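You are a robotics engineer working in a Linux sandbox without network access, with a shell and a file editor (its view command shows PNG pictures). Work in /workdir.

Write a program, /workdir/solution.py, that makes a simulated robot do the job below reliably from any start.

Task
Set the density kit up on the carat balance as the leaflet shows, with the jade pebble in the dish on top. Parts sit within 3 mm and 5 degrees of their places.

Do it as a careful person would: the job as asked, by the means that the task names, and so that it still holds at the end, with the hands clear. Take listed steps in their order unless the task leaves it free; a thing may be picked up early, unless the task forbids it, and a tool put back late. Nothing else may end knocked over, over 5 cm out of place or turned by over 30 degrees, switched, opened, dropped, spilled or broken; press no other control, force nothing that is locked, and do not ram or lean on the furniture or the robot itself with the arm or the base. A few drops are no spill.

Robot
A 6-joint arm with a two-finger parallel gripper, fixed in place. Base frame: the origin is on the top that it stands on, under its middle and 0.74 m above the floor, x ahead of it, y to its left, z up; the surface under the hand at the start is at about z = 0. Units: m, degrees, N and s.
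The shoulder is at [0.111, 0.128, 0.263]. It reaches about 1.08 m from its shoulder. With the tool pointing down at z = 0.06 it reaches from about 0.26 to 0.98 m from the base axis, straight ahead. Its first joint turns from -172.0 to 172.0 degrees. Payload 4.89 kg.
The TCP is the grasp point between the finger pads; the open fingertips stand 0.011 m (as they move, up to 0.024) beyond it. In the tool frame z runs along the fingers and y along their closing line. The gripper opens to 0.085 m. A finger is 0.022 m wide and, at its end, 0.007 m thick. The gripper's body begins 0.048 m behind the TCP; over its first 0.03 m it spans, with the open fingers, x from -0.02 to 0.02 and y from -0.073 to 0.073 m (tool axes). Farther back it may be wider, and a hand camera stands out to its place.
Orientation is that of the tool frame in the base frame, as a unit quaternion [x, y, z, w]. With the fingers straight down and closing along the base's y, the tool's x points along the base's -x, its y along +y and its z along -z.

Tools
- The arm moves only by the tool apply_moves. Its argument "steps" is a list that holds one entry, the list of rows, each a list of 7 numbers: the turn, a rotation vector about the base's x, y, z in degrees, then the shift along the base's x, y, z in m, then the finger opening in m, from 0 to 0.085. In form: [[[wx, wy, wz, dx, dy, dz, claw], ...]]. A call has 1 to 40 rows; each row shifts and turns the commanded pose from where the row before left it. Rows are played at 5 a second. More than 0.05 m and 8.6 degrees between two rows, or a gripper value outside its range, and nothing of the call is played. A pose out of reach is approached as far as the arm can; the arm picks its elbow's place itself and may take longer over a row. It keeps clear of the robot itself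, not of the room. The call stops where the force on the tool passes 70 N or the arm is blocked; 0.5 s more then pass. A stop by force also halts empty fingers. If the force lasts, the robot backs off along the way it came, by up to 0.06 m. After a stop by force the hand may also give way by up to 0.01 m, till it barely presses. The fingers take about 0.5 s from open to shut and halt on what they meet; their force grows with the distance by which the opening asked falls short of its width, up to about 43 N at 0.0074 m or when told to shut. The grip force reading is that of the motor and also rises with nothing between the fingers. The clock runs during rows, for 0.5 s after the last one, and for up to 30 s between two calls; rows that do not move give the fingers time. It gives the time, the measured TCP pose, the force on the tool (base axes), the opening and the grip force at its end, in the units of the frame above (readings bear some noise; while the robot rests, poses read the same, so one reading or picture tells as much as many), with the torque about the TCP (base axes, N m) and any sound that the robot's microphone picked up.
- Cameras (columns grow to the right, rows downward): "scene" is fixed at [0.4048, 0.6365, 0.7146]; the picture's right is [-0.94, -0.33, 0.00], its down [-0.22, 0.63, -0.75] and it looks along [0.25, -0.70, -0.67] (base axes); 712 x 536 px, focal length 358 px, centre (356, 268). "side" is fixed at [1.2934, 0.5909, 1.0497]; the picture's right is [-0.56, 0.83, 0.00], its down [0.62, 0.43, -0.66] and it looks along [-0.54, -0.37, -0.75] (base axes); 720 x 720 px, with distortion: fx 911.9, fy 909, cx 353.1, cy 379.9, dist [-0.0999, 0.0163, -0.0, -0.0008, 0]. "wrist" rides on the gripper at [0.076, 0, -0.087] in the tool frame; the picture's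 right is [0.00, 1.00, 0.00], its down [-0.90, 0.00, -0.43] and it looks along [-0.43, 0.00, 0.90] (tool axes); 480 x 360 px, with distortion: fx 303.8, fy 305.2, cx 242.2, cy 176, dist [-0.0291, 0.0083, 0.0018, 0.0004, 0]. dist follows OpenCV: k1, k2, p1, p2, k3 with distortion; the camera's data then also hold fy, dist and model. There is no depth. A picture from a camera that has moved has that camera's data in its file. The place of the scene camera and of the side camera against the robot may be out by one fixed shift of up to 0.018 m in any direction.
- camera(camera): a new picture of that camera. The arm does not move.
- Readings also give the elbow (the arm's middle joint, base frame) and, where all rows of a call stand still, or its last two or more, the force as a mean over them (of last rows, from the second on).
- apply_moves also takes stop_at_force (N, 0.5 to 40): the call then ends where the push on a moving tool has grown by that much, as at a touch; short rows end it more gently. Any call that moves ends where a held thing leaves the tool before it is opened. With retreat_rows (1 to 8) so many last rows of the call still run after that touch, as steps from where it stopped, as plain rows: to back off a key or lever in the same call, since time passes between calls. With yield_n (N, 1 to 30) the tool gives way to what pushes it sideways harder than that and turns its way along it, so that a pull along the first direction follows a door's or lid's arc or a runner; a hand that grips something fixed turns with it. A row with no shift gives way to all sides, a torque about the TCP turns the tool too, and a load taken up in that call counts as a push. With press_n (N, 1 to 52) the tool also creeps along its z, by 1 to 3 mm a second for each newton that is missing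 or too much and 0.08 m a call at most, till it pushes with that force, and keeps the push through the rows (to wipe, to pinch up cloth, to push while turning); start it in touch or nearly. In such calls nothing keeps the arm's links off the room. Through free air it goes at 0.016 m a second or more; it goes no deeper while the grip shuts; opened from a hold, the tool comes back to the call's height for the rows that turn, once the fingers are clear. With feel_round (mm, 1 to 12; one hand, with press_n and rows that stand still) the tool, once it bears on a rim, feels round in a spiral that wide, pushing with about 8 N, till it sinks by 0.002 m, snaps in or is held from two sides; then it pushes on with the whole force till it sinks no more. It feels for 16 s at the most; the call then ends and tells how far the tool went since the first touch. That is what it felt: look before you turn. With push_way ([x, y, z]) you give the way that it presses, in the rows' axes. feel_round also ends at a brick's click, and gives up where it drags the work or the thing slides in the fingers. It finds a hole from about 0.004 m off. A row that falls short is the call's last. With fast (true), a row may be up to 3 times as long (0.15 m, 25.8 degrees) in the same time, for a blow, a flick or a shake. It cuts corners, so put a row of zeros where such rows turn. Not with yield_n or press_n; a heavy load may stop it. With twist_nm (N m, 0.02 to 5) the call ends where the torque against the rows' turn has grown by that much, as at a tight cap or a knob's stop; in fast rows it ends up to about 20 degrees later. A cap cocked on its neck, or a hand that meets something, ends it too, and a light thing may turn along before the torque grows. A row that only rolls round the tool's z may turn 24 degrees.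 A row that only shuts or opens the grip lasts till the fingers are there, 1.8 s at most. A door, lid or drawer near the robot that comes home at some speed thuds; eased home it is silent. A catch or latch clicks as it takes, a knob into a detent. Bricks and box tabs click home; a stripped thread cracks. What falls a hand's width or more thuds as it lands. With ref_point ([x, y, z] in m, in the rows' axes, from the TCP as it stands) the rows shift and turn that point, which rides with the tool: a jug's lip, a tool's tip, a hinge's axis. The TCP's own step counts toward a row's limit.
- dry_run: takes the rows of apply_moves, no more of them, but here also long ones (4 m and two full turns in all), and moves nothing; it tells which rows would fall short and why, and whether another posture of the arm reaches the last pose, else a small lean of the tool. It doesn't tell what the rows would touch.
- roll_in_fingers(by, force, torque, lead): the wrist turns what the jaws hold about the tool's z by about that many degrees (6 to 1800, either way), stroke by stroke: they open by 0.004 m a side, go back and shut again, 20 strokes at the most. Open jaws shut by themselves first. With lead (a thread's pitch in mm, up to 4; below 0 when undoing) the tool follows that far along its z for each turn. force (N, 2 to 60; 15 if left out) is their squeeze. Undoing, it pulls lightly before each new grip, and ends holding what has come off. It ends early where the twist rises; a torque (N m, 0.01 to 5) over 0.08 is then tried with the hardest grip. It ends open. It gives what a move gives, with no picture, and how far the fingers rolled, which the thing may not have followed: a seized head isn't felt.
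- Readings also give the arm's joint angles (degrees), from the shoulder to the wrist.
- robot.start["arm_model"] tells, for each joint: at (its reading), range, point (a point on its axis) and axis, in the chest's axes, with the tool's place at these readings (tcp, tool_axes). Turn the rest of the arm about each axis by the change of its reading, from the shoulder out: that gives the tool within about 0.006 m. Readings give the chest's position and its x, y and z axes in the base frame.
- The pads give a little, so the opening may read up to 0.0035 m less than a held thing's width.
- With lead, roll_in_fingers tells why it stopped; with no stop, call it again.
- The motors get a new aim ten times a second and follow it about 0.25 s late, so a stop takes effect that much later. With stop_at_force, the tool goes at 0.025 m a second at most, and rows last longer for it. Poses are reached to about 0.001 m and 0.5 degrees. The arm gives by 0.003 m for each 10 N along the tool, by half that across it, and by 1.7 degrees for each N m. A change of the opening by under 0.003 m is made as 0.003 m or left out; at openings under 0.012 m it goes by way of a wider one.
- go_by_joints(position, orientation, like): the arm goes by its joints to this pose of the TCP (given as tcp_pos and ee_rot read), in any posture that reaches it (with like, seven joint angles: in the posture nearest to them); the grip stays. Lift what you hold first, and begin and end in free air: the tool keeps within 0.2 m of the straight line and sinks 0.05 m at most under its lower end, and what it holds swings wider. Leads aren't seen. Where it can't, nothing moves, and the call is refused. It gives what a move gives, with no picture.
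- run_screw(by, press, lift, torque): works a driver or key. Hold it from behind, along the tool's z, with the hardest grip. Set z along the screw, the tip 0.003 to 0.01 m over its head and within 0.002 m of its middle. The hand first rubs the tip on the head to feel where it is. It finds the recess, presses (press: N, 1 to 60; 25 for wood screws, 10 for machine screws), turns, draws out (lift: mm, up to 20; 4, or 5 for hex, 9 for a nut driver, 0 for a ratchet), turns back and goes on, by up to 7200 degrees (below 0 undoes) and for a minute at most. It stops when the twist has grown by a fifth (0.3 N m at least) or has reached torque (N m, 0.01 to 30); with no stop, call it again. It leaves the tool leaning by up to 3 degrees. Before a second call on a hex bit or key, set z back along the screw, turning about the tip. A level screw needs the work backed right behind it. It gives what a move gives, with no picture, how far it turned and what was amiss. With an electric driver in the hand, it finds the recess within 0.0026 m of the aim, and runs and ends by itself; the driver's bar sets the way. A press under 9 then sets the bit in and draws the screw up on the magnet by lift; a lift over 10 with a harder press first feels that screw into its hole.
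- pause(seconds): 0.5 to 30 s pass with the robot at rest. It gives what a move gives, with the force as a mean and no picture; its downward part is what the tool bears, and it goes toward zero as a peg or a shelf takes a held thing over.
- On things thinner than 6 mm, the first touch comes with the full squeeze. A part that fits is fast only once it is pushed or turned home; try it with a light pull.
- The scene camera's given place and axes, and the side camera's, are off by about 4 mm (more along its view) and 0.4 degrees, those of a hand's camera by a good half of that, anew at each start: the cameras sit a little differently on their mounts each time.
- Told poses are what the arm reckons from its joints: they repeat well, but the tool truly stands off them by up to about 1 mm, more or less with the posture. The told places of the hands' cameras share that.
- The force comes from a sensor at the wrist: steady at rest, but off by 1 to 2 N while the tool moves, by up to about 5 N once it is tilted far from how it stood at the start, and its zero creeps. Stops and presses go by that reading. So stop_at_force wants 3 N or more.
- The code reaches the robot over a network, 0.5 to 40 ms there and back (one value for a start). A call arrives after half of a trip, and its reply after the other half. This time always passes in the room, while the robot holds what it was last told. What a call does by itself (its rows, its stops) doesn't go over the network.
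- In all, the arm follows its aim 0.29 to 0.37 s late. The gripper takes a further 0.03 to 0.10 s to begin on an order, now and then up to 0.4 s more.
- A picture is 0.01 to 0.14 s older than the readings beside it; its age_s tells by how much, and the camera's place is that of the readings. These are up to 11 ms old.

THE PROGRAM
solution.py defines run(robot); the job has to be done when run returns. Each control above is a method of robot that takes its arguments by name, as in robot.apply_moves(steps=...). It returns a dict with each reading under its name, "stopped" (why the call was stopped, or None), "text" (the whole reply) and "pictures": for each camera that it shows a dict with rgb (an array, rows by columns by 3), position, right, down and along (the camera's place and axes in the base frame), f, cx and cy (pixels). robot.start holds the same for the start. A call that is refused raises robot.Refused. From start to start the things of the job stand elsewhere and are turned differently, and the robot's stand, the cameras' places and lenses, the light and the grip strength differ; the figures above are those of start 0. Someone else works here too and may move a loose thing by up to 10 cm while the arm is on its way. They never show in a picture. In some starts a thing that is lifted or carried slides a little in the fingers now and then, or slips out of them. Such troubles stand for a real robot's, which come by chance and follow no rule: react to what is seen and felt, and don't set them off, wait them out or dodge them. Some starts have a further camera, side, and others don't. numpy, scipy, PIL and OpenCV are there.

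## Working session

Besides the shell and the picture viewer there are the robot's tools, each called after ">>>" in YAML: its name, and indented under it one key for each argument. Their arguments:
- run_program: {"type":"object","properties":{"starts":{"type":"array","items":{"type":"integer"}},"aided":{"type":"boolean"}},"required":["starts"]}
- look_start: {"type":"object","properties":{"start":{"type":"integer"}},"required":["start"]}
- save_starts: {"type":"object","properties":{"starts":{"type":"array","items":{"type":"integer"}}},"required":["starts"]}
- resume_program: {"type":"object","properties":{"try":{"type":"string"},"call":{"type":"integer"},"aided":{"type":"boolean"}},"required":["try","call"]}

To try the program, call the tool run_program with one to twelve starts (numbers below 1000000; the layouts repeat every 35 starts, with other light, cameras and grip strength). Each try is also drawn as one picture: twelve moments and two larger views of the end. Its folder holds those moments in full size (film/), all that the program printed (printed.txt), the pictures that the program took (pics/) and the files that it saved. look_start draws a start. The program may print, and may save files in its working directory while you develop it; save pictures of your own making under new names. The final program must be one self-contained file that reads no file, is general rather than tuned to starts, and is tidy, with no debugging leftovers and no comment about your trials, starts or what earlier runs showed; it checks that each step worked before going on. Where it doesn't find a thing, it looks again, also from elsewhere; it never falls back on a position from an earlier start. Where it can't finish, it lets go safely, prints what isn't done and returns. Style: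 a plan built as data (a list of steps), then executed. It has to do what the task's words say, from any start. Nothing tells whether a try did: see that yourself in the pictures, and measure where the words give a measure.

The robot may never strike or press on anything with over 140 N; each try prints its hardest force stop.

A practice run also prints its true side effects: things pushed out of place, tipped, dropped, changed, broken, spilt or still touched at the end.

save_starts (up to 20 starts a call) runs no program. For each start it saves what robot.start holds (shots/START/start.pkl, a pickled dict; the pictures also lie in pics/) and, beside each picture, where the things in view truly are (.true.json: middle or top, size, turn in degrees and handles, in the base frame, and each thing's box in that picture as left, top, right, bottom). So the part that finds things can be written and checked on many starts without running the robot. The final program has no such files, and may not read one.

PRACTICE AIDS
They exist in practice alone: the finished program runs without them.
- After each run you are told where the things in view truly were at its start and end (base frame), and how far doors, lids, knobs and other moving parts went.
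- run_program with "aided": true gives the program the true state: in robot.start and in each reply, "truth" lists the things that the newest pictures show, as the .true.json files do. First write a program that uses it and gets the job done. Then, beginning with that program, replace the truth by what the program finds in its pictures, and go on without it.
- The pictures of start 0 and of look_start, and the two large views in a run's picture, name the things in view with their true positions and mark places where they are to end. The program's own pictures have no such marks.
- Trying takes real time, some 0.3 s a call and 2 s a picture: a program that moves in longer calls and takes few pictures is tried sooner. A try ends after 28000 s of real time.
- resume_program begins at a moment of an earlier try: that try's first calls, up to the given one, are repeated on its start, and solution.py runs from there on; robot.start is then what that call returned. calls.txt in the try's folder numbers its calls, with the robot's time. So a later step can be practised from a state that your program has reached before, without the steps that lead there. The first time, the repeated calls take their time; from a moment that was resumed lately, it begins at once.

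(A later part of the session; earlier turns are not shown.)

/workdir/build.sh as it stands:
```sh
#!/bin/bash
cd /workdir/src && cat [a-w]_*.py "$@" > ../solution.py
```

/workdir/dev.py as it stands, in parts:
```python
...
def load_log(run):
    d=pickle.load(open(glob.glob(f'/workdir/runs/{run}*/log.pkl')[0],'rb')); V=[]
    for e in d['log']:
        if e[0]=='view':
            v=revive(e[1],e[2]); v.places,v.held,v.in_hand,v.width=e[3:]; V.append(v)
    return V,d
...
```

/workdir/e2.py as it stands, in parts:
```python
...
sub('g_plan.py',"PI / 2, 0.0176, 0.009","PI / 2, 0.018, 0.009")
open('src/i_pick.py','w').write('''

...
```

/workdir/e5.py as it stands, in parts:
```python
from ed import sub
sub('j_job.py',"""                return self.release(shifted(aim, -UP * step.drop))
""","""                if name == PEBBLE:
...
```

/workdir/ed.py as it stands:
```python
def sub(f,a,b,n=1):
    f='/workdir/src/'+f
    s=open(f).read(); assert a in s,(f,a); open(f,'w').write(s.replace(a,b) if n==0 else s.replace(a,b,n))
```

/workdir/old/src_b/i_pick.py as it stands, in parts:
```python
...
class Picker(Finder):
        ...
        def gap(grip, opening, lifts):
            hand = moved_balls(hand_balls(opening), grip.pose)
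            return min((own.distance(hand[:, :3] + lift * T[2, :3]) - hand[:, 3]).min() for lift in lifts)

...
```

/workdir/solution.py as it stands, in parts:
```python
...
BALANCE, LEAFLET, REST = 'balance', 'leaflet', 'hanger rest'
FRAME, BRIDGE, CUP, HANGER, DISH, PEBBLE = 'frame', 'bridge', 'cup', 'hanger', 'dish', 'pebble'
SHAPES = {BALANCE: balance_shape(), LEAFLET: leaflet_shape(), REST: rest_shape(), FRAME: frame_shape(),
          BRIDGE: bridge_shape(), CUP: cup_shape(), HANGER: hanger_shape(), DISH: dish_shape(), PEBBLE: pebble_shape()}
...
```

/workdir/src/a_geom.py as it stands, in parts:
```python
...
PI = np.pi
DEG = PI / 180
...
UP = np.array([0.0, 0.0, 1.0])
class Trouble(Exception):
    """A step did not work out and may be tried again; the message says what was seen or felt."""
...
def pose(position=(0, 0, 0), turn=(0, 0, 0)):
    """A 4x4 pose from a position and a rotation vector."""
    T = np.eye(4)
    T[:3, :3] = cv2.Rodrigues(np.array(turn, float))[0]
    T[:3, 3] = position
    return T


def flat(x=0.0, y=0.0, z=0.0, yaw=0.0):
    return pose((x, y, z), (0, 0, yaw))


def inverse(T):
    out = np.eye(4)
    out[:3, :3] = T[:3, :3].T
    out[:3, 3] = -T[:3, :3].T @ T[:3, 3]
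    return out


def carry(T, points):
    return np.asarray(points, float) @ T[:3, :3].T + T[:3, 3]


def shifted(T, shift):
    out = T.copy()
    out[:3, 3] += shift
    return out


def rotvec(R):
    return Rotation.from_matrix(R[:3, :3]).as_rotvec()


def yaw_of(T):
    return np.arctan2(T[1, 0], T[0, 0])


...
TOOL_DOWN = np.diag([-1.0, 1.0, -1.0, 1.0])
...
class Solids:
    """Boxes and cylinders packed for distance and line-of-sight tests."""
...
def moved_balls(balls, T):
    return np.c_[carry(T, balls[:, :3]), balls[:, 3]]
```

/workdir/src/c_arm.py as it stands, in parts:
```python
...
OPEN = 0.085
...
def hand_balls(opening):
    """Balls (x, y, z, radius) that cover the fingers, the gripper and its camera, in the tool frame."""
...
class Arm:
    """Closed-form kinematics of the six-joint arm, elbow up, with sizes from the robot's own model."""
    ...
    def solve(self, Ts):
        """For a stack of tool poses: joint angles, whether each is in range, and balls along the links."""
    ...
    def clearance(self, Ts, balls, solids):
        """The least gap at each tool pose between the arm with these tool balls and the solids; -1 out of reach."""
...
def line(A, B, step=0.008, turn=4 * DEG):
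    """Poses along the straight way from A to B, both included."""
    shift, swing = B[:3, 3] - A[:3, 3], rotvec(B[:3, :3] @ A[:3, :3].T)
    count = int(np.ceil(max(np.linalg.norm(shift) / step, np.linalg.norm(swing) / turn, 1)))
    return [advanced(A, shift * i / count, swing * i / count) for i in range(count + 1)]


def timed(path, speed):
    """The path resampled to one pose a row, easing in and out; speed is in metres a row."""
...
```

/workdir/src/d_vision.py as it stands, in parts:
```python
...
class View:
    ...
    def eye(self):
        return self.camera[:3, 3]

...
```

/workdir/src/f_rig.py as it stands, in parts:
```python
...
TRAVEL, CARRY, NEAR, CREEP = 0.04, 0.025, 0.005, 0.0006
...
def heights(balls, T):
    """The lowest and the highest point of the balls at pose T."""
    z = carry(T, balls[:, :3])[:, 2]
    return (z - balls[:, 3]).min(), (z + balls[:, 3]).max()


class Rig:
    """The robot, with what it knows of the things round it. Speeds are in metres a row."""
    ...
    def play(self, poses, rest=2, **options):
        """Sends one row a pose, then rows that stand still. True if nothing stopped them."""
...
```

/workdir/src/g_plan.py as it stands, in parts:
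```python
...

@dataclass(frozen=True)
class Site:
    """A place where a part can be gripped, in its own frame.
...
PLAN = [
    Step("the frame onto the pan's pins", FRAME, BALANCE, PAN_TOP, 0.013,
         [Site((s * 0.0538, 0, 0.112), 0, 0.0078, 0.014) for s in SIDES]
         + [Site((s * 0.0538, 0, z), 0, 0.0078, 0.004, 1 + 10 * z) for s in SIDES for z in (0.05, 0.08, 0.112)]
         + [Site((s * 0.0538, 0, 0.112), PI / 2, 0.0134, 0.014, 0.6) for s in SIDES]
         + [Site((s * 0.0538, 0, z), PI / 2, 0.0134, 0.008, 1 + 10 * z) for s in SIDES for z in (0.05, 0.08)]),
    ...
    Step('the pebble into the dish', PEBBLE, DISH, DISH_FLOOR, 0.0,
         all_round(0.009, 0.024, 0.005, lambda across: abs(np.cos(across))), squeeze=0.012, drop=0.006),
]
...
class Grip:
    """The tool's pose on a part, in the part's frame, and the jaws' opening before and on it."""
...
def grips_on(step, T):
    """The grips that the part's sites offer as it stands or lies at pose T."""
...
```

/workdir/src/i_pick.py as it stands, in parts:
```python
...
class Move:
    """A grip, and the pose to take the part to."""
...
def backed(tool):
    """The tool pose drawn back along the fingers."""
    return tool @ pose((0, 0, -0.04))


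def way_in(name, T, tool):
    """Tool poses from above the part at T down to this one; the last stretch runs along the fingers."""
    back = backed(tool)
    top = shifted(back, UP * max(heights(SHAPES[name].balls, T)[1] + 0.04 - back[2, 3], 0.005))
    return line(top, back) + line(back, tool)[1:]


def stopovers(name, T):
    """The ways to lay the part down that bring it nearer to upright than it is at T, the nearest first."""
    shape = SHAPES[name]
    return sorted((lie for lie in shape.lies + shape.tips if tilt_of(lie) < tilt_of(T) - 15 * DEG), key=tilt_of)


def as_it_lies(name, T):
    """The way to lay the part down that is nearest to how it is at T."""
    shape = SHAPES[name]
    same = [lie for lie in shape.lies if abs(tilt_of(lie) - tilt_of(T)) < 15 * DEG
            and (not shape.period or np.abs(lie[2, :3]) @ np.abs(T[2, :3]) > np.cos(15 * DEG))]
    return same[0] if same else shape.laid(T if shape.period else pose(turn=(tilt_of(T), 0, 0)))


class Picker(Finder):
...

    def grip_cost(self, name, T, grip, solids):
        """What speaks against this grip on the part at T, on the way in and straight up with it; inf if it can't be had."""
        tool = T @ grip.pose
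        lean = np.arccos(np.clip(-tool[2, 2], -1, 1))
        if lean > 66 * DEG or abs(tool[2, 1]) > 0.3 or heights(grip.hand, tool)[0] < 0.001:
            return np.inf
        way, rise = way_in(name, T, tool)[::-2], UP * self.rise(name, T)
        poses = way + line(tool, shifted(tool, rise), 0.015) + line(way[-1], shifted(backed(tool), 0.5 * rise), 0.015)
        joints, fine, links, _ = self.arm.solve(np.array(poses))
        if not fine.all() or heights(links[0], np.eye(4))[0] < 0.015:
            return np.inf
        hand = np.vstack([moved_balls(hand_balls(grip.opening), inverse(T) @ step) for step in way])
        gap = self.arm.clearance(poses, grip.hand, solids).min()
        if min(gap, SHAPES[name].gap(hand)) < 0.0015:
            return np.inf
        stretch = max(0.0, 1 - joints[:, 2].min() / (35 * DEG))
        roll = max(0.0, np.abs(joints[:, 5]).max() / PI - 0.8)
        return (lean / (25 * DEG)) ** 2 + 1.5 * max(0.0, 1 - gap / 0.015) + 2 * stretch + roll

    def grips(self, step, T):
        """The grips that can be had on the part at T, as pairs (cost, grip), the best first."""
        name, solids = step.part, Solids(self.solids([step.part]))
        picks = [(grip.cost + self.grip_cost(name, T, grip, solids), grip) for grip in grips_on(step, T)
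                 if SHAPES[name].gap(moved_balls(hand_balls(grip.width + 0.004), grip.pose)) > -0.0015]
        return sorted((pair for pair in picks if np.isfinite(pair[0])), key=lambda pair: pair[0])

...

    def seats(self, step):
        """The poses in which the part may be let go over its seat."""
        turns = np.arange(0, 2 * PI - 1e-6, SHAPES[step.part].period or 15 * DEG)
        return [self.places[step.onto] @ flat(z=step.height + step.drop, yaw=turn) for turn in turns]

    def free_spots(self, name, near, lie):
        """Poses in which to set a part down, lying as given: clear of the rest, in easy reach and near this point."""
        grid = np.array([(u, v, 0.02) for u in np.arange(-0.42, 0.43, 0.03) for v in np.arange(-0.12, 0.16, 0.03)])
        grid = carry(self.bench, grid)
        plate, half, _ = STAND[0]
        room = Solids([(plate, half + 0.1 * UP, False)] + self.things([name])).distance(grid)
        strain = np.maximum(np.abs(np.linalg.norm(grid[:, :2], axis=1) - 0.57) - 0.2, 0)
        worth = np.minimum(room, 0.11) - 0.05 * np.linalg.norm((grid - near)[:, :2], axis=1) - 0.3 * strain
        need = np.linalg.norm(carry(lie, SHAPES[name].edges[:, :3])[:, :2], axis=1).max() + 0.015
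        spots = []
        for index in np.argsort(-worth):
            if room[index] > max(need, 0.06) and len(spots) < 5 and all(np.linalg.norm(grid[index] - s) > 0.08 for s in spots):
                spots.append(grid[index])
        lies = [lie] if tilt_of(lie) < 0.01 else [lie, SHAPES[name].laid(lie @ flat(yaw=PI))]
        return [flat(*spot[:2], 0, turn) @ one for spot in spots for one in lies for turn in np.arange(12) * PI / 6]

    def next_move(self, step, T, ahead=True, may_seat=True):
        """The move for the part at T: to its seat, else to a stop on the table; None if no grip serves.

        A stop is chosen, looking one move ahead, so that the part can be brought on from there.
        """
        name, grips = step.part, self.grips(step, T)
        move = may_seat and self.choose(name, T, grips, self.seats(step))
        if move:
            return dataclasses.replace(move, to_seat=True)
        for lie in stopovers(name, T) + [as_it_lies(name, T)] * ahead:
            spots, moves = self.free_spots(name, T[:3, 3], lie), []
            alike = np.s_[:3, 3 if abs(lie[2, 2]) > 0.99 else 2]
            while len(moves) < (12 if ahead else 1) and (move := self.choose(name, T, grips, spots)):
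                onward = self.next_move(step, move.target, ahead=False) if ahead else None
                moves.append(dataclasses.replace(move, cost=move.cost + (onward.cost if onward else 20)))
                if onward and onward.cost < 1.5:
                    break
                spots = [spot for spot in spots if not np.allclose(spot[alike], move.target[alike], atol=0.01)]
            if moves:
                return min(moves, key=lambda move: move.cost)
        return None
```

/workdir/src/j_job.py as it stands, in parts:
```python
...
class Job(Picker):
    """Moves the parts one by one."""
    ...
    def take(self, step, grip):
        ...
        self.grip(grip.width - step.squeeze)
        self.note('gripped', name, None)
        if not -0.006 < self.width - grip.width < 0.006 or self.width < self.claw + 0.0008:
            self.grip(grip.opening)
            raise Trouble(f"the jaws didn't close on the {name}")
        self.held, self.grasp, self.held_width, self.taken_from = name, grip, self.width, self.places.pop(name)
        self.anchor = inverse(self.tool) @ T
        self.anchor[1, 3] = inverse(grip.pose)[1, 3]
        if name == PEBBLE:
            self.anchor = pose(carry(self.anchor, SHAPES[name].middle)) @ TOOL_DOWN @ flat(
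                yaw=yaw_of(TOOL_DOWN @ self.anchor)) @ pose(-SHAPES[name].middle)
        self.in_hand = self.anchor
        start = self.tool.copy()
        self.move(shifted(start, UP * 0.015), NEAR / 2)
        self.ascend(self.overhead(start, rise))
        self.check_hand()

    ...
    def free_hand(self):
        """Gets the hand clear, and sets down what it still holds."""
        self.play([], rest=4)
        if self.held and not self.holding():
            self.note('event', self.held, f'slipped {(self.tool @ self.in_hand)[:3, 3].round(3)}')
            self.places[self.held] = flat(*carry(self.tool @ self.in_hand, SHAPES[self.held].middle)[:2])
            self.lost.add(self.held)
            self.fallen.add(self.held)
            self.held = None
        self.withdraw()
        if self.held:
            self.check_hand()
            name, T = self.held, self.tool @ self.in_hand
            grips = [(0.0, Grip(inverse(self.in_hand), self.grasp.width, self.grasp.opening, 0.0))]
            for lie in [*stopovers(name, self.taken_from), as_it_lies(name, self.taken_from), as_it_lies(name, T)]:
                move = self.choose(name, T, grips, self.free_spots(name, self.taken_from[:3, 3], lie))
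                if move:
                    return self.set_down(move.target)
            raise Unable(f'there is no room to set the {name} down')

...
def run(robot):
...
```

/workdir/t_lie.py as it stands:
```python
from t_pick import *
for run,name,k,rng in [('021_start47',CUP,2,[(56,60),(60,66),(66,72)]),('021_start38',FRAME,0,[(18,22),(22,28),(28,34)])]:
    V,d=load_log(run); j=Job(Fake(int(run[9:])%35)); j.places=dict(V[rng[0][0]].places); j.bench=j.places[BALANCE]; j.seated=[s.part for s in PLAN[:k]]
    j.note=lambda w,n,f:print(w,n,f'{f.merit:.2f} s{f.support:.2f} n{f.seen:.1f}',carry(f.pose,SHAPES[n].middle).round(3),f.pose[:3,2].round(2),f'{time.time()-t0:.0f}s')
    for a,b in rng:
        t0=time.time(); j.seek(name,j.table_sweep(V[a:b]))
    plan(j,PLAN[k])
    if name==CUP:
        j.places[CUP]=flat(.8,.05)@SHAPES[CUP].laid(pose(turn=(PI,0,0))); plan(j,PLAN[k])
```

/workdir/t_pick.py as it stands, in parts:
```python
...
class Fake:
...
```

```bash
cd /workdir && kill -- -$(cat /tmp/bash_jobs.1000/27c30b188812/pid); python - <<'E'
from ed import sub
s=open('src/i_pick.py').read()
i=s.index('    def grip_cost('); j=s.index('    def seats(')
s=s[:i]+'''    def grip_cost(self, name, T, grip, solids):
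        """What speaks against this grip on the part at T, on the way in and straight up with it; inf if it can't be had."""
        tool = T @ grip.pose
        way, rise = way_in(name, T, tool)[::-2], UP * self.rise(name, T)
        poses = way + line(tool, shifted(tool, rise), 0.015) + line(way[-1], shifted(backed(tool), 0.5 * rise), 0.015)
        joints, fine, links, _ = self.arm.solve(np.array(poses))
        if not fine.all() or heights(links[0], np.eye(4))[0] < 0.015:
            return np.inf
        hand = np.vstack([moved_balls(hand_balls(grip.opening), inverse(T) @ step) for step in way])
        if SHAPES[name].gap(hand) < 0.0015 or (gap := self.arm.clearance(poses, grip.hand, solids).min()) < 0.0015:
            return np.inf
        stretch = max(0.0, 1 - joints[:, 2].min() / (35 * DEG))
        roll = max(0.0, np.abs(joints[:, 5]).max() / PI - 0.8)
        return 1.5 * max(0.0, 1 - gap / 0.015) + 2 * stretch + roll

    def choose(self, name, T, grips, targets):
        """The best move that takes the part from T to one of the targets; else None. grips is an Offer."""
        solids, best, options = Solids(self.solids([name])), Move(np.inf, None, None), []
        for grip in grips.every:
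            twist = flat(yaw=0 if SHAPES[name].period else -np.arctan2(grip.pose[1, 1], grip.pose[0, 1]))
            ends = [(lean_cost(grip, target @ twist), target @ twist) for target in targets]
            options.append((grip.cost + lean_cost(grip, T), grip, [end for end in ends if np.isfinite(end[0])]))
        return best

'''+s[j:]
E
grep -n "def grips_on" -B14 -A14 src/g_plan.py | head -5; python - <<'E'
from t_pick import *
import cProfile,pstats
V,d=load_log('021_start47'); j=Job(Fake(12)); j.places=dict(V[50].places); j.bench=j.places[BALANCE]; j.seated=[FRAME,BRIDGE]
cProfile.run('j.next_move(PLAN[2],j.places[CUP])','/tmp/prof'); pstats.Stats('/tmp/prof').sort_stats('cumtime').print_stats(14)
E
```

```text
62-class Grip:
63-    """The tool's pose on a part, in the part's frame, and the jaws' opening before and on it."""
64-    pose: np.ndarray
65-    width: float
66-    opening: float
Thu Dec 31 22:07:24 2026    /tmp/prof

         3050212 function calls in 8.783 seconds

   Ordered by: cumulative time
   List reduced from 166 to 14 due to restriction <14>

   ncalls  tottime  percall  cumtime  percall filename:lineno(function)
        1    0.000    0.000    8.784    8.784 {built-in method builtins.exec}
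        1    0.000    0.000    8.784    8.784 <string>:1(<module>)
        1    0.000    0.000    8.783    8.783 /workdir/src/i_pick.py:110(next_move)
     1019    0.066    0.000    8.320    0.008 /workdir/src/i_pick.py:49(grip_cost)
      664    0.341    0.001    5.890    0.009 /workdir/src/c_arm.py:86(clearance)
        1    0.025    0.025    5.534    5.534 /workdir/src/i_pick.py:75(choose)
     2192    1.405    0.001    4.829    0.002 /workdir/src/a_geom.py:135(distance)
        1    0.009    0.009    3.248    3.248 /workdir/src/i_pick.py:68(grips)
    48826    2.669    0.000    2.669    0.000 {method 'reduce' of 'numpy.ufunc' objects}
     7180    0.008    0.000    2.284    0.000 {method 'max' of 'numpy.ndarray' objects}
     1873    0.400    0.000    1.553    0.001 /workdir/src/c_arm.py:58(solve)
     3884    0.121    0.000    0.824    0.000 /workdir/src/c_arm.py:146(line)
```

```bash
cd /workdir && python - <<'E'
from ed import sub
s=open('src/i_pick.py').read()
i=s.index('    def grip_cost('); j=s.index('    def seats(')
s=s[:i]+'''    def room_cost(self, name, T, grip, solids):
        """What speaks against this grip on the part at T, on the way in and straight up with it; inf if it can't be had."""
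        tool = T @ grip.pose
        way, rise = way_in(name, T, tool)[::-2], UP * self.rise(name, T)
        poses = way + line(tool, shifted(tool, rise), 0.015) + line(way[-1], shifted(backed(tool), 0.5 * rise), 0.015)
        joints, fine, links, _ = self.arm.solve(np.array(poses))
        if not fine.all() or heights(links[0], np.eye(4))[0] < 0.015:
            return np.inf
        hand = np.vstack([moved_balls(hand_balls(grip.opening), inverse(T) @ step) for step in way])
        if SHAPES[name].gap(hand) < 0.0015 or (gap := self.arm.clearance(poses, grip.hand, solids).min()) < 0.0015:
            return np.inf
        stretch = max(0.0, 1 - joints[:, 2].min() / (35 * DEG))
        roll = max(0.0, np.abs(joints[:, 5]).max() / PI - 0.8)
        return 1.5 * max(0.0, 1 - gap / 0.015) + 2 * stretch + roll

    def choose(self, name, T, grips, targets):
        """The best move by one of the grips that takes the part from T to one of the targets; else None."""
        options = []
        for grip in grips:
            twist = flat(yaw=0 if SHAPES[name].period else -np.arctan2(grip.pose[1, 1], grip.pose[0, 1]))
            ends = [(cost, target @ twist) for target in targets if np.isfinite(cost := lean_cost(grip, target @ twist))]
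            if ends:
                rolls = self.arm.solve(np.array([T] + [end for _, end in ends]) @ grip.pose)[0][:, 5]
                options += [Move(grip.cost + cost + 0.1 * abs(roll - rolls[0]), grip, end) for (cost, end), roll in zip(ends, rolls[1:])]
        solids, best = Solids(self.solids([name])), Move(np.inf, None, None)
        for move in sorted(options, key=lambda move: move.cost):
            if move.cost > best.cost - 0.1:
                break
            if move.grip.room_cost is None:
                move.grip.room_cost = self.room_cost(name, T, move.grip, solids)
            move.cost += move.grip.room_cost
            if move.cost < best.cost - 0.1:
                move.cost += self.room_cost(name, move.target, move.grip, solids)
                best = min(best, move, key=lambda move: move.cost)
        return best if best.grip else None

'''+s[j:]
s=s.replace('''def stopovers(name, T):''','''def lean_cost(grip, T):
    """What the tool's lean speaks against this grip on a part at T; inf if it is too much or the table is in the way."""
    tool = T @ grip.pose
    lean = np.arccos(np.clip(-tool[2, 2], -1, 1))
    if lean > 66 * DEG or abs(tool[2, 1]) > 0.3 or heights(grip.hand, tool)[0] < 0.001:
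        return np.inf
    return (lean / (25 * DEG)) ** 2


def grips_for(step, T):
    """The grips that the part at T and the table leave room for, with the tool's lean counted in their cost."""
    grips = [dataclasses.replace(grip, cost=grip.cost + lean_cost(grip, T)) for grip in grips_on(step, T)]
    return [grip for grip in grips if np.isfinite(grip.cost)
            and SHAPES[step.part].gap(moved_balls(hand_balls(grip.width + 0.004), grip.pose)) > -0.0015]


def stopovers(name, T):''')
s=s.replace('''"""Poses in which to set a part down, lying as given: clear of the rest, in easy reach and near this point."""''','''"""Spots clear of the rest, in easy reach and near this point: for each the poses of a part that lies as given."""''')
s=s.replace('''return [flat(*spot[:2], 0, turn) @ one for spot in spots for one in lies for turn in np.arange(12) * PI / 6]''','''return [[flat(*spot[:2], 0, turn) @ one for one in lies for turn in np.arange(12) * PI / 6] for spot in spots]''')
i=s.index('        name, grips = step.part, self.grips(step, T)')
s=s[:i]+'''        name, grips = step.part, grips_for(step, T)
        move = may_seat and self.choose(name, T, grips, self.seats(step))
        if move:
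            return dataclasses.replace(move, to_seat=True)
        for lie in stopovers(name, T) + [as_it_lies(name, T)] * ahead:
            moves = []
            for poses in self.free_spots(name, T[:3, 3], lie):
                if not ahead and (move := self.choose(name, T, grips, poses)):
                    return move
                for alike in [poses[turn::12] for turn in range(12)] * ahead:
                    if move := self.choose(name, T, grips, alike):
                        onward = self.next_move(step, move.target, ahead=False)
                        moves.append(dataclasses.replace(move, cost=move.cost + (onward.cost if onward else DEAD_END)))
                if any(move.cost < DEAD_END for move in moves):
                    break
            if moves:
                return min(moves, key=lambda move: move.cost)
        return None
'''
s=s.replace('''@dataclass
class Move:''','''DEAD_END = 100.0


@dataclass
class Move:''')
open('src/i_pick.py','w').write(s)
sub('g_plan.py','''    opening: float
    cost: float
''','''    opening: float
    cost: float
    room_cost: float = None
''')
sub('j_job.py','''            grips = [(0.0, Grip(inverse(self.in_hand), self.grasp.width, self.grasp.opening, 0.0))]
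''','''            grips = [Grip(inverse(self.in_hand), self.grasp.width, self.grasp.opening, 0.0, 0.0)]
''')
sub('j_job.py','self.choose(name, T, grips, self.free_spots(name, self.taken_from[:3, 3], lie))','self.choose(name, T, grips, sum(self.free_spots(name, self.taken_from[:3, 3], lie), []))')
E
export OMP_NUM_THREADS=1; (python t_lie.py | grep -v ^seek) > /tmp/o1 & timeout 560 python t_pick.py; cat /tmp/o1
```

```text
hanger tilt 94 |w0.006 z0.062 lean 30>29 t94 [0.3  0.11] |w0.006 z0.076 lean 45>50 t0 [0.27 0.08] |w0.018 z0.108 lean 15>15 seat 7.1s
cup tilt 94 |w0.051 z0.056 lean 1>4 t90 [ 0.76 -0.05] |w0.051 z0.063 lean 45>44 seat 22.8s
cup tilt 180 |w0.05 z0.011 lean 45>46 t90 [0.78 0.07] |w0.051 z0.063 lean 45>45 seat 24.8s
frame tilt 90 |w0.0134 z0.109 lean 15>15 t90 [ 0.87 -0.19] |w0.0134 z0.120 lean 45>45 seat 3.8s
```

```bash
cd /workdir && python - <<'E'
from ed import sub
sub('g_plan.py','drop=0.006','drop=0.0066')
sub('i_pick.py','''        solids, best = Solids(self.solids([name])), Move(np.inf, None, None)
''','''        solids, best, known = Solids(self.solids([name])), Move(np.inf, None, None), {}
''')
sub('i_pick.py','''                move.cost += self.room_cost(name, move.target, move.grip, solids)
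''','''                key = (*np.round(move.target @ move.grip.pose, 4).flat, move.grip.opening)
                if key not in known:
                    known[key] = self.room_cost(name, move.target, move.grip, solids)
                move.cost += known[key]
''')
E
export OMP_NUM_THREADS=1; timeout 560 python t_pick.py
```

```text
hanger tilt 94 |w0.006 z0.062 lean 30>29 t94 [0.3  0.11] |w0.006 z0.076 lean 45>50 t0 [0.27 0.08] |w0.018 z0.108 lean 15>15 seat 7.2s
pebble tilt 0 |w0.024 z0.028 lean 15>15 t0 [0.36 0.08] |w0.024 z0.028 lean 0>1 seat 21.9s
frame tilt 0 |w0.0078 z0.123 lean 0>0 seat 0.3s
frame tilt 0 |w0.0078 z0.123 lean 0>0 seat 0.3s
frame tilt 93 |w0.0078 z0.059 lean 45>48 seat 0.1s
frame tilt 93 |w0.0078 z0.059 lean 45>48 seat 0.1s
frame tilt 90 |w0.0134 z0.120 lean 45>45 seat 0.1s
frame tilt 90 |w0.0134 z0.120 lean 45>45 seat 0.1s
bridge tilt 0 |w0.0576 z0.035 lean 0>0 seat 0.1s
bridge tilt 0 |w0.0576 z0.035 lean 0>0 seat 0.1s
bridge tilt 180 |w0.0576 z0.011 lean 45>45 t90 [0.4  0.07] |w0.0576 z0.032 lean 45>45 seat 1.5s
bridge tilt 180 |w0.0576 z0.011 lean 45>45 t90 [0.38 0.1 ] |w0.0576 z0.032 lean 45>45 seat 1.4s
bridge tilt 90 |w0.0576 z0.032 lean 45>45 seat 0.1s
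bridge tilt 90 |w0.0576 z0.032 lean 45>45 seat 0.1s
bridge tilt 90 NONE 0.0s
bridge tilt 90 NONE 0.0s
cup tilt 0 |w0.051 z0.065 lean 0>1 seat 0.6s
cup tilt 0 |w0.051 z0.065 lean 0>1 seat 0.6s
cup tilt 90 |w0.051 z0.061 lean 30>59 seat 1.1s
cup tilt 90 |w0.051 z0.063 lean 45>44 seat 2.1s
hanger tilt 0 |w0.018 z0.109 lean 0>0 seat 0.2s
hanger tilt 0 |w0.018 z0.109 lean 0>0 seat 0.2s
hanger tilt 94 |w0.006 z0.072 lean 30>64 t0 [0.36 0.08] |w0.018 z0.109 lean 0>0 seat 1.3s
hanger tilt 94 |w0.006 z0.076 lean 45>50 t0 [0.36 0.08] |w0.018 z0.109 lean 0>0 seat 2.5s
hanger tilt 62 |w0.018 z0.105 lean 30>32 seat 0.1s
hanger tilt 62 |w0.018 z0.105 lean 30>32 seat 0.1s
dish tilt 0 |w0.0458 z0.030 lean 0>0 seat 0.5s
dish tilt 0 |w0.0458 z0.030 lean 0>0 seat 0.5s
dish tilt 180 |w0.026 z-0.013 lean 60>45 t75 [0.4  0.09] |w0.0458 z0.030 lean 0>0 seat 3.4s
dish tilt 180 |w0.026 z-0.013 lean 60>45 t75 [0.4  0.09] |w0.0458 z0.030 lean 0>0 seat 3.3s
dish tilt 53 |w0.0458 z0.028 lean 30>23 seat 0.1s
dish tilt 53 |w0.0458 z0.028 lean 30>23 seat 0.1s
pebble tilt 0 |w0.024 z0.028 lean 0>1 seat 1.5s
pebble tilt 0 |w0.024 z0.028 lean 0>1 seat 1.7s
```

```bash
cd /workdir && python - <<'E'
from ed import sub
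sub('i_pick.py','''            twist = flat(yaw=0 if SHAPES[name].period else -np.arctan2(grip.pose[1, 1], grip.pose[0, 1]))
''','''            twist = free_twist(name, grip)
''')
sub('i_pick.py','''def stopovers(name, T):''','''def free_twist(name, grip):
    """How a part is turned on its target: a round one till the jaws close along x, the pebble till the tool is upright."""
    if name == PEBBLE:
        return pose(SHAPES[name].middle, rotvec(TOOL_DOWN @ inverse(grip.pose))) @ pose(-SHAPES[name].middle)
    return flat(yaw=0 if SHAPES[name].period else -np.arctan2(grip.pose[1, 1], grip.pose[0, 1]))


def stopovers(name, T):''')
sub('j_job.py','''        if name == PEBBLE:
            self.anchor = pose(carry(self.anchor, SHAPES[name].middle)) @ TOOL_DOWN @ flat(
                yaw=yaw_of(TOOL_DOWN @ self.anchor)) @ pose(-SHAPES[name].middle)
''','')
E
cat > src/x_drop.py <<'E'


# development only: lets each listed part go once in mid-carry, to practise the recovery
import random
DROPS = {FRAME: 1, BRIDGE: 1, CUP: 1, HANGER: 1, DISH: 1, PEBBLE: 1}
_follow = Rig.follow
def follow(self, path, speed, **options):
    if self.held and speed == CARRY and DROPS.get(self.held):
        DROPS[self.held] -= 1
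        rows = timed(path, speed)
        k = random.randint(1, max(1, int(len(rows) * 0.9)))
        self.play(rows[:k], rest=0)
        claw, self.claw = self.claw, min(self.width + 0.014, OPEN)
        self.play(rows[k:k + 2], rest=2)
        self.grip(claw)
        raise Trouble('dropped')
    return _follow(self, path, speed, **options)
Rig.follow = follow
E
./build.sh x_debug.py x_drop.py; export OMP_NUM_THREADS=1; timeout 100 python t_pick.py | head -3
```

```text
hanger tilt 94 |w0.006 z0.062 lean 30>29 t94 [0.3  0.11] |w0.006 z0.076 lean 45>50 t0 [0.27 0.08] |w0.018 z0.108 lean 15>15 seat 7.3s
pebble tilt 0 |w0.024 z0.028 lean 15>1 seat 1.4s
frame tilt 0 |w0.0078 z0.123 lean 0>0 seat 0.3sTraceback (most recent call last):
  File "/workdir/t_pick.py", line 26, in <module>
    plan(j,step)
    ~~~~^^^^^^^^
  File "/workdir/t_pick.py", line 14, in plan
    print(o,f'{time.time()-t0:.1f}s',flush=True)
    ~~~~~^^^^^^^^^^^^^^^^^^^^^^^^^^^^^^^^^^^^^^^
BrokenPipeError: [Errno 32] Broken pipe
Exception ignored on flushing sys.stdout:
BrokenPipeError: [Errno 32] Broken pipe
```

>>> run_program:
  starts: [104,109,111,113,115,120]

```text
start 104: the program ran to its end; ended at 513 s after 232 calls; force stops 0; side effects: none; picture: runs/024_start104/film.png
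truly, at the start (base frame, m): weighing frame middle [-0.007, -0.798, 0.072], turned 93.0 degrees; beaker bridge middle [0.229, -0.858, 0.018], turned -148.0 degrees; density cup middle [0.089, -0.841, 0.035], turned -24.0 degrees; basket hanger middle [0.178, -0.301, 0.053], turned -64.0 degrees; weighing dish middle [0.196, -0.404, 0.011], turned 85.0 degrees; jade pebble middle [0.167, -0.265, 0.008], turned 148.0 degrees; carat balance middle [0.117, -0.6, 0.04], turned 90.0 degrees; hanger rest middle [0.055, -0.38, 0.056], turned 90.0 degrees
truly, at the end (base frame, m): weighing frame middle [0.085, -0.6, 0.138], turned 90.0 degrees; beaker bridge middle [0.085, -0.6, 0.08], turned 90.0 degrees; density cup middle [0.084, -0.605, 0.132], turned -33.0 degrees; basket hanger middle [0.178, -0.301, 0.053], turned -64.0 degrees; weighing dish middle [0.196, -0.404, 0.011], turned 85.0 degrees; jade pebble middle [0.167, -0.265, 0.008], turned 148.0 degrees; hanger rest middle [0.055, -0.38, 0.056], turned 90.0 degrees; carat balance middle [0.117, -0.6, 0.04], turned 90.0 degrees
dropped; trying again
[17|46] event frame slipped [ 0.03 -0.72  0.12]
dropped; trying again
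[38|110] event bridge slipped [ 0.207 -0.829  0.235]
dropped; trying again
[62|179] event cup slipped [ 0.085 -0.6    0.23 ]
Stopped: the cup isn't to be seen.
Not done: put the cup into the bridge's ring.
Not done: put the hanger onto the frame's pins.
Not done: put the dish onto the hanger's pin.
Not done: put the pebble into the dish.

start 109: the program ran to its end; ended at 245 s after 95 calls; force stops 0; side effects: none; picture: runs/024_start109/film.png
truly, at the start (base frame, m): weighing frame middle [0.845, -0.087, 0.072], turned -167.0 degrees; beaker bridge middle [0.785, 0.01, 0.018], turned 109.0 degrees; density cup middle [0.894, 0.11, 0.035], turned -98.0 degrees; basket hanger middle [0.326, -0.18, 0.053], turned -20.0 degrees; weighing dish middle [0.31, 0.127, 0.011], turned -142.0 degrees; jade pebble middle [0.352, 0.034, 0.008], turned -127.0 degrees; carat balance middle [0.6, -0.033, 0.04], turned 180.0 degrees
truly, at the end (base frame, m): weighing frame middle [0.799, -0.009, 0.026], turned -162.0 degrees; beaker bridge middle [0.785, 0.011, 0.018], turned 108.0 degrees; density cup middle [0.894, 0.11, 0.035], turned -98.0 degrees; basket hanger middle [0.326, -0.18, 0.053], turned -20.0 degrees; weighing dish middle [0.31, 0.127, 0.011], turned -142.0 degrees; jade pebble middle [0.352, 0.034, 0.008], turned -127.0 degrees; hanger rest middle [0.303, -0.097, 0.056], turned -155.0 degrees; sample bag middle [0.155, -0.387, 0.01], turned 174.0 degrees; sample bag middle [0.03, -0.395, 0.01], turned -173.0 degrees
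dropped; trying again
[17|48] event frame slipped [ 0.722 -0.077  0.118]
Stopped: the frame isn't to be seen.
Not done: put the frame onto the pan's pins.
Not done: put the bridge into the two slots.
Not done: put the cup into the bridge's ring.
Not done: put the hanger onto the frame's pins.
Not done: put the dish onto the hanger's pin.
Not done: put the pebble into the dish.

start 111: the program ran to its end; ended at 235 s after 95 calls; force stops 0; side effects: none; picture: runs/024_start111/film.png
truly, at the start (base frame, m): weighing frame middle [0.788, -0.056, 0.072], turned -161.0 degrees; beaker bridge middle [0.799, 0.11, 0.018], turned -123.0 degrees; density cup middle [0.927, 0.106, 0.035], turned 57.0 degrees; basket hanger middle [0.386, -0.011, 0.053], turned -163.0 degrees; weighing dish middle [0.431, 0.024, 0.011], turned 7.0 degrees; jade pebble middle [0.314, 0.189, 0.008], turned -171.0 degrees; carat balance middle [0.6, 0.017, 0.04], turned 180.0 degrees; hanger rest middle [0.39, -0.075, 0.056], turned 178.0 degrees
truly, at the end (base frame, m): weighing frame middle [0.776, -0.026, 0.092], turned -177.0 degrees; beaker bridge middle [0.799, 0.11, 0.018], turned -123.0 degrees; density cup middle [0.927, 0.106, 0.035], turned 57.0 degrees; basket hanger middle [0.386, -0.011, 0.053], turned -163.0 degrees; weighing dish middle [0.431, 0.024, 0.011], turned 7.0 degrees; jade pebble middle [0.314, 0.189, 0.008], turned -171.0 degrees; sample bag middle [0.155, -0.337, 0.01], turned 174.0 degrees; hanger rest middle [0.39, -0.075, 0.056], turned 178.0 degrees; sample bag middle [0.03, -0.345, 0.01], turned -173.0 degrees
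dropped; trying again
[17|48] event frame slipped [ 0.622 -0.019  0.119]
Stopped: the frame isn't to be seen.
Not done: put the frame onto the pan's pins.
Not done: put the bridge into the two slots.
Not done: put the cup into the bridge's ring.
Not done: put the hanger onto the frame's pins.
Not done: put the dish onto the hanger's pin.
Not done: put the pebble into the dish.

start 113: the program ran to its end; ended at 540 s after 215 calls; force stops 0; side effects: none; picture: runs/024_start113/film.png
truly, at the start (base frame, m): weighing frame middle [0.214, -0.808, 0.072], turned 97.0 degrees; beaker bridge middle [0.01, -0.911, 0.018], turned -87.0 degrees; density cup middle [0.126, -0.89, 0.035], turned 170.0 degrees; basket hanger middle [0.141, -0.425, 0.053], turned -176.0 degrees; weighing dish middle [0.336, -0.241, 0.011], turned 5.0 degrees; jade pebble middle [0.356, -0.355, 0.008], turned 157.0 degrees; leaflet middle [-0.119, -0.492, 0.133], turned 92.0 degrees; carat balance middle [0.167, -0.55, 0.04], turned 90.0 degrees; hanger rest middle [0.105, -0.33, 0.056], turned 90.0 degrees
truly, at the end (base frame, m): weighing frame middle [0.135, -0.55, 0.138], turned -90.0 degrees; beaker bridge middle [0.056, -0.906, 0.018], turned -90.0 degrees; density cup middle [0.143, -0.882, 0.035], turned 172.0 degrees; basket hanger middle [0.141, -0.425, 0.053], turned -176.0 degrees; weighing dish middle [0.336, -0.241, 0.011], turned 5.0 degrees; jade pebble middle [0.356, -0.355, 0.008], turned 157.0 degrees; hanger rest middle [0.105, -0.33, 0.056], turned 90.0 degrees; carat balance middle [0.167, -0.55, 0.04], turned 90.0 degrees
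dropped; trying again
[17|48] event frame slipped [ 0.147 -0.594  0.147]
[31|77] event frame at [-64.   0. 109.] w0.0134 o0.039 lean 15 cost 1.0 regrasp 90
dropped; trying again
[55|162] event bridge slipped [ 0.008 -0.883  0.164]
Stopped: the bridge isn't to be seen.
Not done: put the bridge into the two slots.
Not done: put the cup into the bridge's ring.
Not done: put the hanger onto the frame's pins.
Not done: put the dish onto the hanger's pin.
Not done: put the pebble into the dish.

start 115: the program ran to its end; ended at 1594 s after 693 calls; force stops 2, the hardest at 479 N; side effects: dk hanger was dropped, not set down; dk frame was dropped, not set down; dk bridge was dropped, not set down; picture: runs/024_start115/film.png
truly, at the start (base frame, m): weighing frame middle [0.717, -0.082, 0.072], turned -169.0 degrees; beaker bridge middle [0.668, 0.21, 0.018], turned 43.0 degrees; density cup middle [0.805, 0.232, 0.035], turned 69.0 degrees; basket hanger middle [0.28, 0.22, 0.053], turned 146.0 degrees; weighing dish middle [0.22, 0.239, 0.011], turned -73.0 degrees; jade pebble middle [0.269, 0.188, 0.008], turned -115.0 degrees; leaflet middle [0.419, -0.257, 0.133], turned 177.0 degrees; hanger rest middle [0.28, 0.005, 0.056], turned 180.0 degrees; carat balance middle [0.5, 0.067, 0.04], turned 180.0 degrees
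truly, at the end (base frame, m): weighing frame middle [0.5, 0.035, 0.138], turned 0.0 degrees; beaker bridge middle [0.5, 0.035, 0.08], turned 0.0 degrees; density cup middle [0.501, 0.035, 0.128], turned 75.0 degrees; basket hanger middle [0.5, 0.035, 0.162], turned -180.0 degrees; weighing dish middle [0.5, 0.035, 0.218], turned -121.0 degrees; jade pebble middle [0.499, 0.036, 0.228], turned -154.0 degrees; carat balance middle [0.5, 0.067, 0.04], turned 180.0 degrees; hanger rest middle [0.28, 0.005, 0.056], turned 180.0 degrees; leaflet middle [0.419, -0.257, 0.133], turned 177.0 degrees
dropped; trying again
[17|46] event frame slipped [ 0.578 -0.008  0.112]
the bridge can't be seen in the same place any more; trying again
dropped; trying again
[51|147] event bridge slipped [0.634 0.111 0.231]
[62|171] event bridge at [ 0. 41. 11.] w0.0576 o0.084 lean 45 cost 4.2 regrasp 90
dropped; trying again
dropped; trying again
[117|356] event hanger slipped [0.408 0.152 0.187]
[128|379] event hanger at [-0. 19. 72.] w0.006 o0.032 lean 30 cost 2.4 regrasp 0
the arm stopped short of its aim (stopped in row 2: the arm was blocked (forearm on something outside); the commanded pose is now the measured one); trying again
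the arm stopped short of its aim (None); trying again
[146|435] event hanger at [ -0. -19.  66.] w0.006 o0.032 lean 0 cost 1.0 regrasp 94
[155|468] event hanger at [  0. -18.  76.] w0.006 o0.032 lean 45 cost 4.2 regrasp 0
dropped; trying again
[177|544] event dish slipped [0.24  0.273 0.162]
dropped; trying again
[201|611] event pebble slipped [0.386 0.148 0.223]
The density kit is set up, with the pebble in the dish.

start 120: the program ran to its end; ended at 1509 s after 669 calls; force stops 0; side effects: dk hanger was dropped, not set down; dk bridge was dropped, not set down; picture: runs/024_start120/film.png
truly, at the start (base frame, m): weighing frame middle [0.325, -0.201, 0.072], turned -25.0 degrees; beaker bridge middle [0.285, -0.297, 0.018], turned 71.0 degrees; density cup middle [0.422, -0.154, 0.035], turned -125.0 degrees; basket hanger middle [0.671, -0.61, 0.053], turned -166.0 degrees; weighing dish middle [0.595, -0.542, 0.011], turned -149.0 degrees; jade pebble middle [0.654, -0.655, 0.008], turned -37.0 degrees; carat balance middle [0.483, -0.366, 0.04], turned -45.0 degrees
truly, at the end (base frame, m): weighing frame middle [0.505, -0.343, 0.138], turned -45.0 degrees; beaker bridge middle [0.505, -0.342, 0.08], turned -45.0 degrees; density cup middle [0.506, -0.343, 0.128], turned -128.0 degrees; basket hanger middle [0.505, -0.343, 0.162], turned -45.0 degrees; weighing dish middle [0.504, -0.343, 0.218], turned 114.0 degrees; jade pebble middle [0.505, -0.342, 0.228], turned 140.0 degrees; carat balance middle [0.483, -0.366, 0.04], turned -45.0 degrees; leaflet middle [0.736, -0.225, 0.133], turned -47.0 degrees; hanger rest middle [0.682, -0.477, 0.056], turned -45.0 degrees
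dropped; trying again
[17|45] event frame slipped [ 0.423 -0.278  0.116]
dropped; trying again
[40|116] event bridge slipped [ 0.282 -0.298  0.228]
[51|140] event bridge at [ 0. 41. 11.] w0.0576 o0.070 lean 45 cost 4.6 regrasp 90
dropped; trying again
[75|225] event cup slipped [ 0.486 -0.274  0.25 ]
[85|250] event cup felt open=True 0.0006
dropped; trying again
[100|304] event hanger slipped [ 0.619 -0.533  0.235]
[111|327] event hanger at [  0. -19.  64.] w0.006 o0.032 lean 15 cost 1.4 regrasp 94
[120|358] event hanger at [  0. -18.  76.] w0.006 o0.032 lean 45 cost 4.2 regrasp 0
[135|402] event hanger at [  0. -18.  76.] w0.006 o0.032 lean 45 cost 4.2 regrasp 0
the jaws didn't close on the dish; trying again
dropped; trying again
[170|513] event dish slipped [ 0.505 -0.365  0.237]
dropped; trying again
[196|592] event pebble slipped [ 0.609 -0.545  0.212]
The density kit is set up, with the pebble in the dish.
```

```bash
cd /workdir
grep -n "128|379" -A22 runs/024_start115/notes.txt | cut -c1-150; awk '$1>=379 && $1<412' runs/024_start115/moves.txt | cut -c1-160
```

```text
131:[128|379] locate hanger s0.82 n3.3 c0.9 d[-0.1  0.6 -0. ] r[-0.2 -0.2 -0. ]
132:[128|379] event hanger at [-0. 19. 72.] w0.006 o0.032 lean 30 cost 2.4 regrasp 0
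133-[129|382] hover hanger s0.89 n0.6 c0.7 d[ 0.7 -0.5 -0.1] r[ 0.1  0.2 -0.1]
134-[130|384] hover hanger s0.76 n0.6 c0.8 d[ 0.8  0.3 -0.1] r[ 0.2  0.3 -0. ]
135-[130|389] gripped hanger w0.008 claw0.0000 f36.5 F[-0.3, 1.0, 0.0]
136-[131|392] in hand hanger s0.68 n0.3 c0.3 d[-0.3  0.  -0. ] r[ 0.  -0.  -0.5]
137-[131|392] in hand? hanger s0.72 n0.3 c0.3 d[-0.3 -0.  -1.2] r[-0.  -1.2 -0. ]
138-[132|394] in hand hanger s0.68 n0.3 c0.3 d[-0.2 -0.1  0. ] r[ 0.  -0.  -0.4]
139-[132|394] in hand? hanger s0.72 n0.3 c0.3 d[-1.  -0.1  0.6] r[ 0.1  3.6 -0.3]
140-[133|396] in hand hanger s0.72 n0.3 c0.3 d[-0.2  0.   0. ] r[ 0.   0.  -0.1]
141-[133|396] in hand? hanger s0.74 n0.4 c0.3 d[-0.4 -0.   0.4] r[-0.1 -0.3 -0.2]
142-[133|404] trouble hanger 
143-[133|406] seated cup s0.00 n0.0 c1.0 [499.6  35.   94.5] y-179.7 t0.6 [1.  0.3 0.6]
144-[133|407] trouble hanger 
145-[136|415] seated cup s0.70 n3.4 c1.0 [499.9  34.9  94.5] y-179.6 t0.5 [0.8 0.3 0.8]
146-[138|419] locate hanger s0.16 n1.4 c0.0 d[ 2.7 -3.   0.1] r[-0.  -0.  -2.1]
147-[142|427] seek hanger s0.81 n3.5 c0.9 [842.7 197.7  16.9] y138.4 t94.5
148-[146|435] locate hanger s0.82 n3.4 c0.9 d[ 0.2 -0.   0.6] r[ 0.1 -0.2 -0. ]
149-[146|435] event hanger at [ -0. -19.  66.] w0.006 o0.032 lean 0 cost 1.0 regrasp 94
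150-[147|438] hover hanger s0.76 n0.9 c0.9 d[-0.2  0.2 -0.2] r[-0.2  0.1  0.1]
151-[148|440] hover hanger s0.76 n0.9 c0.9 d[-0.1 -0.1  0.1] r[-0.1  0.1 -0.1]
152-[148|445] gripped hanger w0.008 claw0.0000 f36.5 F[0.3, 0.8, -0.7]
153-[149|448] in hand hanger s0.84 n0.5 c0.9 d[-0.2  0.3  0. ] r[-0.  -0.1  0. ]
154-[150|450] in hand hanger s0.85 n0.5 c0.9 d[-0.2  0.3  0. ] r[-0.  -0.2 -0. ]
380 n5 d[0. 0. 0.] r[0. 0. 0.] c0.0320 -> [331.2 111.8 175.8] w0.032 F[0.1, 0.8, -1.1] None
381 n16 d[30.7 13.2 71.7] r[-10.8  30.8 -79.8] c0.0320 -> [361.9 124.9 247.7] w0.032 F[0.1, 0.6, -0.6] None
383 n13 d[  -0.     0.1 -175.1] r[ 0.1  0.1 -0.3] c0.0320 -> [362.1 125.1  72.6] w0.032 F[-0.1, 0.0, -0.6] None
385 n4 d[ 0.8 -0.1 -0.2] r[0.3 0.2 0.1] c0.0320 -> [363.2 125.   72.6] w0.032 F[-0.2, 0.7, -0.6] None
386 n15 d[-19.1   7.5 -42. ] r[-0.1 -0.  -0.4] c0.0320 -> [343.6 132.1  30.6] w0.032 F[-0.3, 0.2, -0.4] None
387 n4 d[0.5 0.4 0. ] r[0. 0. 0.] c0.0320 -> [344.8 132.8  30.8] w0.032 F[-0.5, 0.9, -0.3] None
388 n4 d[-0.7 -0.3 -0.2] r[0. 0. 0.] c0.0320 -> [344.8 132.8  30.8] w0.032 F[-0.3, 1.0, -0.1] None
389 n5 d[0. 0. 0.] r[0. 0. 0.] c0.0000 -> [343.8 132.1  29.9] w0.008 F[-0.3, 1.0, 0.0] None
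390 n11 d[ 0.  0. 15.] r[0. 0. 0.] c0.0000 -> [343.9 132.6  44.7] w0.008 F[0.1, -0.1, -1.3] None
391 n22 d[ -0.1  -0.5 201.5] r[0. 0. 0.] c0.0000 -> [343.9 132.7 246.3] w0.008 F[0.6, 0.2, -0.7] None
393 n20 d[355.8  38.2 -40. ] r[-62.9 -72.9 -29. ] c0.0000 -> [699.3 171.4 206.5] w0.008 F[0.1, -0.2, -3.5] None
395 n30 d[   0.5   -0.4 -123.2] r[-0.   0.1 -0. ] c0.0000 -> [699.7 170.9  84.2] w0.008 F[0.1, 0.2, -3.2] None
397 n4 d[ 0.3  0.3 -4.9] r[-0.2  0.4  0.1] c0.0000 -> [699.7 170.6  79.5] w0.008 F[0.6, 0.3, -3.5] None
398 n4 d[ 0.3  0.6 -0.2] r[0. 0. 0.] c0.0000 -> [699.3 171.7  79.2] w0.008 F[0.1, -0.3, -3.3] None
399 n22 d[ 0.   0.  -9.9] r[0. 0. 0.] c0.0000 -> [699.7 171.6  71.2] w0.008 F[0.6, -0.3, -0.2] None
400 n5 d[0. 0. 0.] r[0. 0. 0.] c0.0320 -> [699.5 171.8  69.7] w0.0317 F[0.4, -0.1, -2.2] None
401 n17 d[-18.   31.3  17.3] r[0. 0. 0.] c0.0320 -> [682.2 202.8  86.6] w0.0317 F[0.8, 0.2, -2.8] None
402 n8 d[ 0.   0.  69.4] r[0. 0. 0.] c0.0320 -> [681.6 202.9 156. ] w0.0317 F[0.2, 0.2, -3.6] None
403 n5 d[0. 0. 0.] r[0. 0. 0.] c0.0850 -> [809.4 163.1  69.6] w0.0448 F[205.5, -27.3, -38.4] stopped in row 1: the force on the tool 
404 n15 d[-127.6   29.5  130.4] r[45.2 47.6 29.4] c0.0850 -> [917.3  89.2 148.8] w0.0829 F[54.1, -13.4, -15.2] stopped in row 2: the arm was blocked (f
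405 n4 d[0. 0. 0.] r[0. 0. 0.] c0.0850 -> [919.   89.  125.9] w0.0851 F[5.6, -0.9, -3.8] stopped in row 1: the force on the tool 
406 n5 d[0. 0. 0.] r[0. 0. 0.] c0.0850 -> [925.3  91.6 107.1] w0.0848 F[15.0, -5.7, -5.6] None
407 n17 d[-220.8   73.1  100.4] r[63.8 49.6 43.7] c0.0850 -> [696.3 167.3 223.7] w0.0851 F[0.0, 0.0, -0.7] None
408 n4 d[0. 0. 0.] r[0. 0. 0.] c0.0850 -> [696.4 167.3 223.6] w0.0851 F[0.2, 0.1, -0.6] None
409 n5 d[0. 0. 0.] r[0. 0. 0.] c0.0850 -> [696.4 167.3 223.6] w0.0851 F[0.2, 0.0, -0.7] None
410 n11 d[-199.  -125.    34.9] r[-0.3  0.8 -3. ] c0.0850 -> [497.2  42.5 258.1] w0.0851 F[0.5, 0.1, -1.0] None
```

```bash
cd /workdir && sed -n '400,408p' runs/024_start115/calls.txt; python - <<'E'
from t_pick import *
V,d=load_log('024_start115'); arm=Arm(d['start']); print(arm.limits/DEG, np.array(d['start']['arm_model']['range']))
for i in (131,132,133,134):
    T=V[i].tool; print(i,T[:3,3].round(3),T[:3,2].round(2),(arm.solve(T[None])[0][0]/DEG).round(1))
T=V[133].tool.copy()
for p in [(699.5,171.8,69.7),(682.2,202.8,86.6),(681.6,202.9,156)]:
    T[:3,3]=np.array(p)/1000; print(p,(arm.solve(T[None])[0][0]/DEG).round(1))
E
ls runs/024_start115/film | head -20; ls runs/024_start115/pics | sed -n '135,142p'; cat runs/024_start115/pics/$(ls runs/024_start115/pics | grep json | sed -n 137p)
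```

```text
400 926.2 s apply_moves
401 930.3 s apply_moves
402 932.5 s apply_moves
403 934.2 s apply_moves
404 940.5 s apply_moves
405 941.1 s apply_moves
406 942.7 s apply_moves
407 976.7 s apply_moves
408 978.2 s apply_moves
[[-166.  166.]
 [ -91.  108.]
 [  12.  160.]
 [ -60.  267.]
 [  20.  160.]
 [-169.  169.]] [[-170.  170.]
 [ -95.  112.]
 [   0.    0.]
 [   2.  164.]
 [ -66.  273.]
 [-170.  170.]
 [-175.  175.]]
131 [0.344 0.133 0.246] [-0.47  0.19 -0.86] [ -6.9  -6.9 124.3  87.9  82.4  13.2]
132 [0.699 0.171 0.206] [ 0.46 -0.78 -0.43] [ 22.2  41.   99.2 156.8 153.3  72.2]
133 [0.7   0.171 0.084] [ 0.46 -0.78 -0.43] [ 22.1  54.9  97.4 169.  153.2  72.1]
134 [0.497 0.042 0.258] [-0.  0. -1.] [-12.2  -3.5 121.9 118.3  90.   77.6]
(699.5, 171.8, 69.7) [ 22.2  56.7  96.8 170.  153.3  72.3]
(682.2, 202.8, 86.6) [ 25.4  53.5  97.5 161.1 154.   79.3]
(681.6, 202.9, 156) [ 25.4  45.4  98.9 154.4 154.   79.4]
00_0s.png
01_48s.png
02_104s.png
03_155s.png
04_252s.png
05_363s.png
06_570s.png
07_792s.png
08_977s.png
09_1143s.png
10_1414s.png
11_1594s.png
211_wrist.json
211_wrist.png
220_wrist.json
220_wrist.png
222_wrist.json
222_wrist.png
225_wrist.json
225_wrist.png
{"position": [0.6449, 0.2679, 0.0539], "right": [0.866, 0.5, 0.008], "down": [-0.006, -0.0058, 0.9999], "along": [0.5001, -0.866, -0.002], "f": 303.8, "cx": 242.2, "cy": 176.0, "fy": 305.2, "dist": [-0.0291, 0.0083, 0.0018, 0.0004, 0], "model": "radial", "age_s": 0.019}
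```

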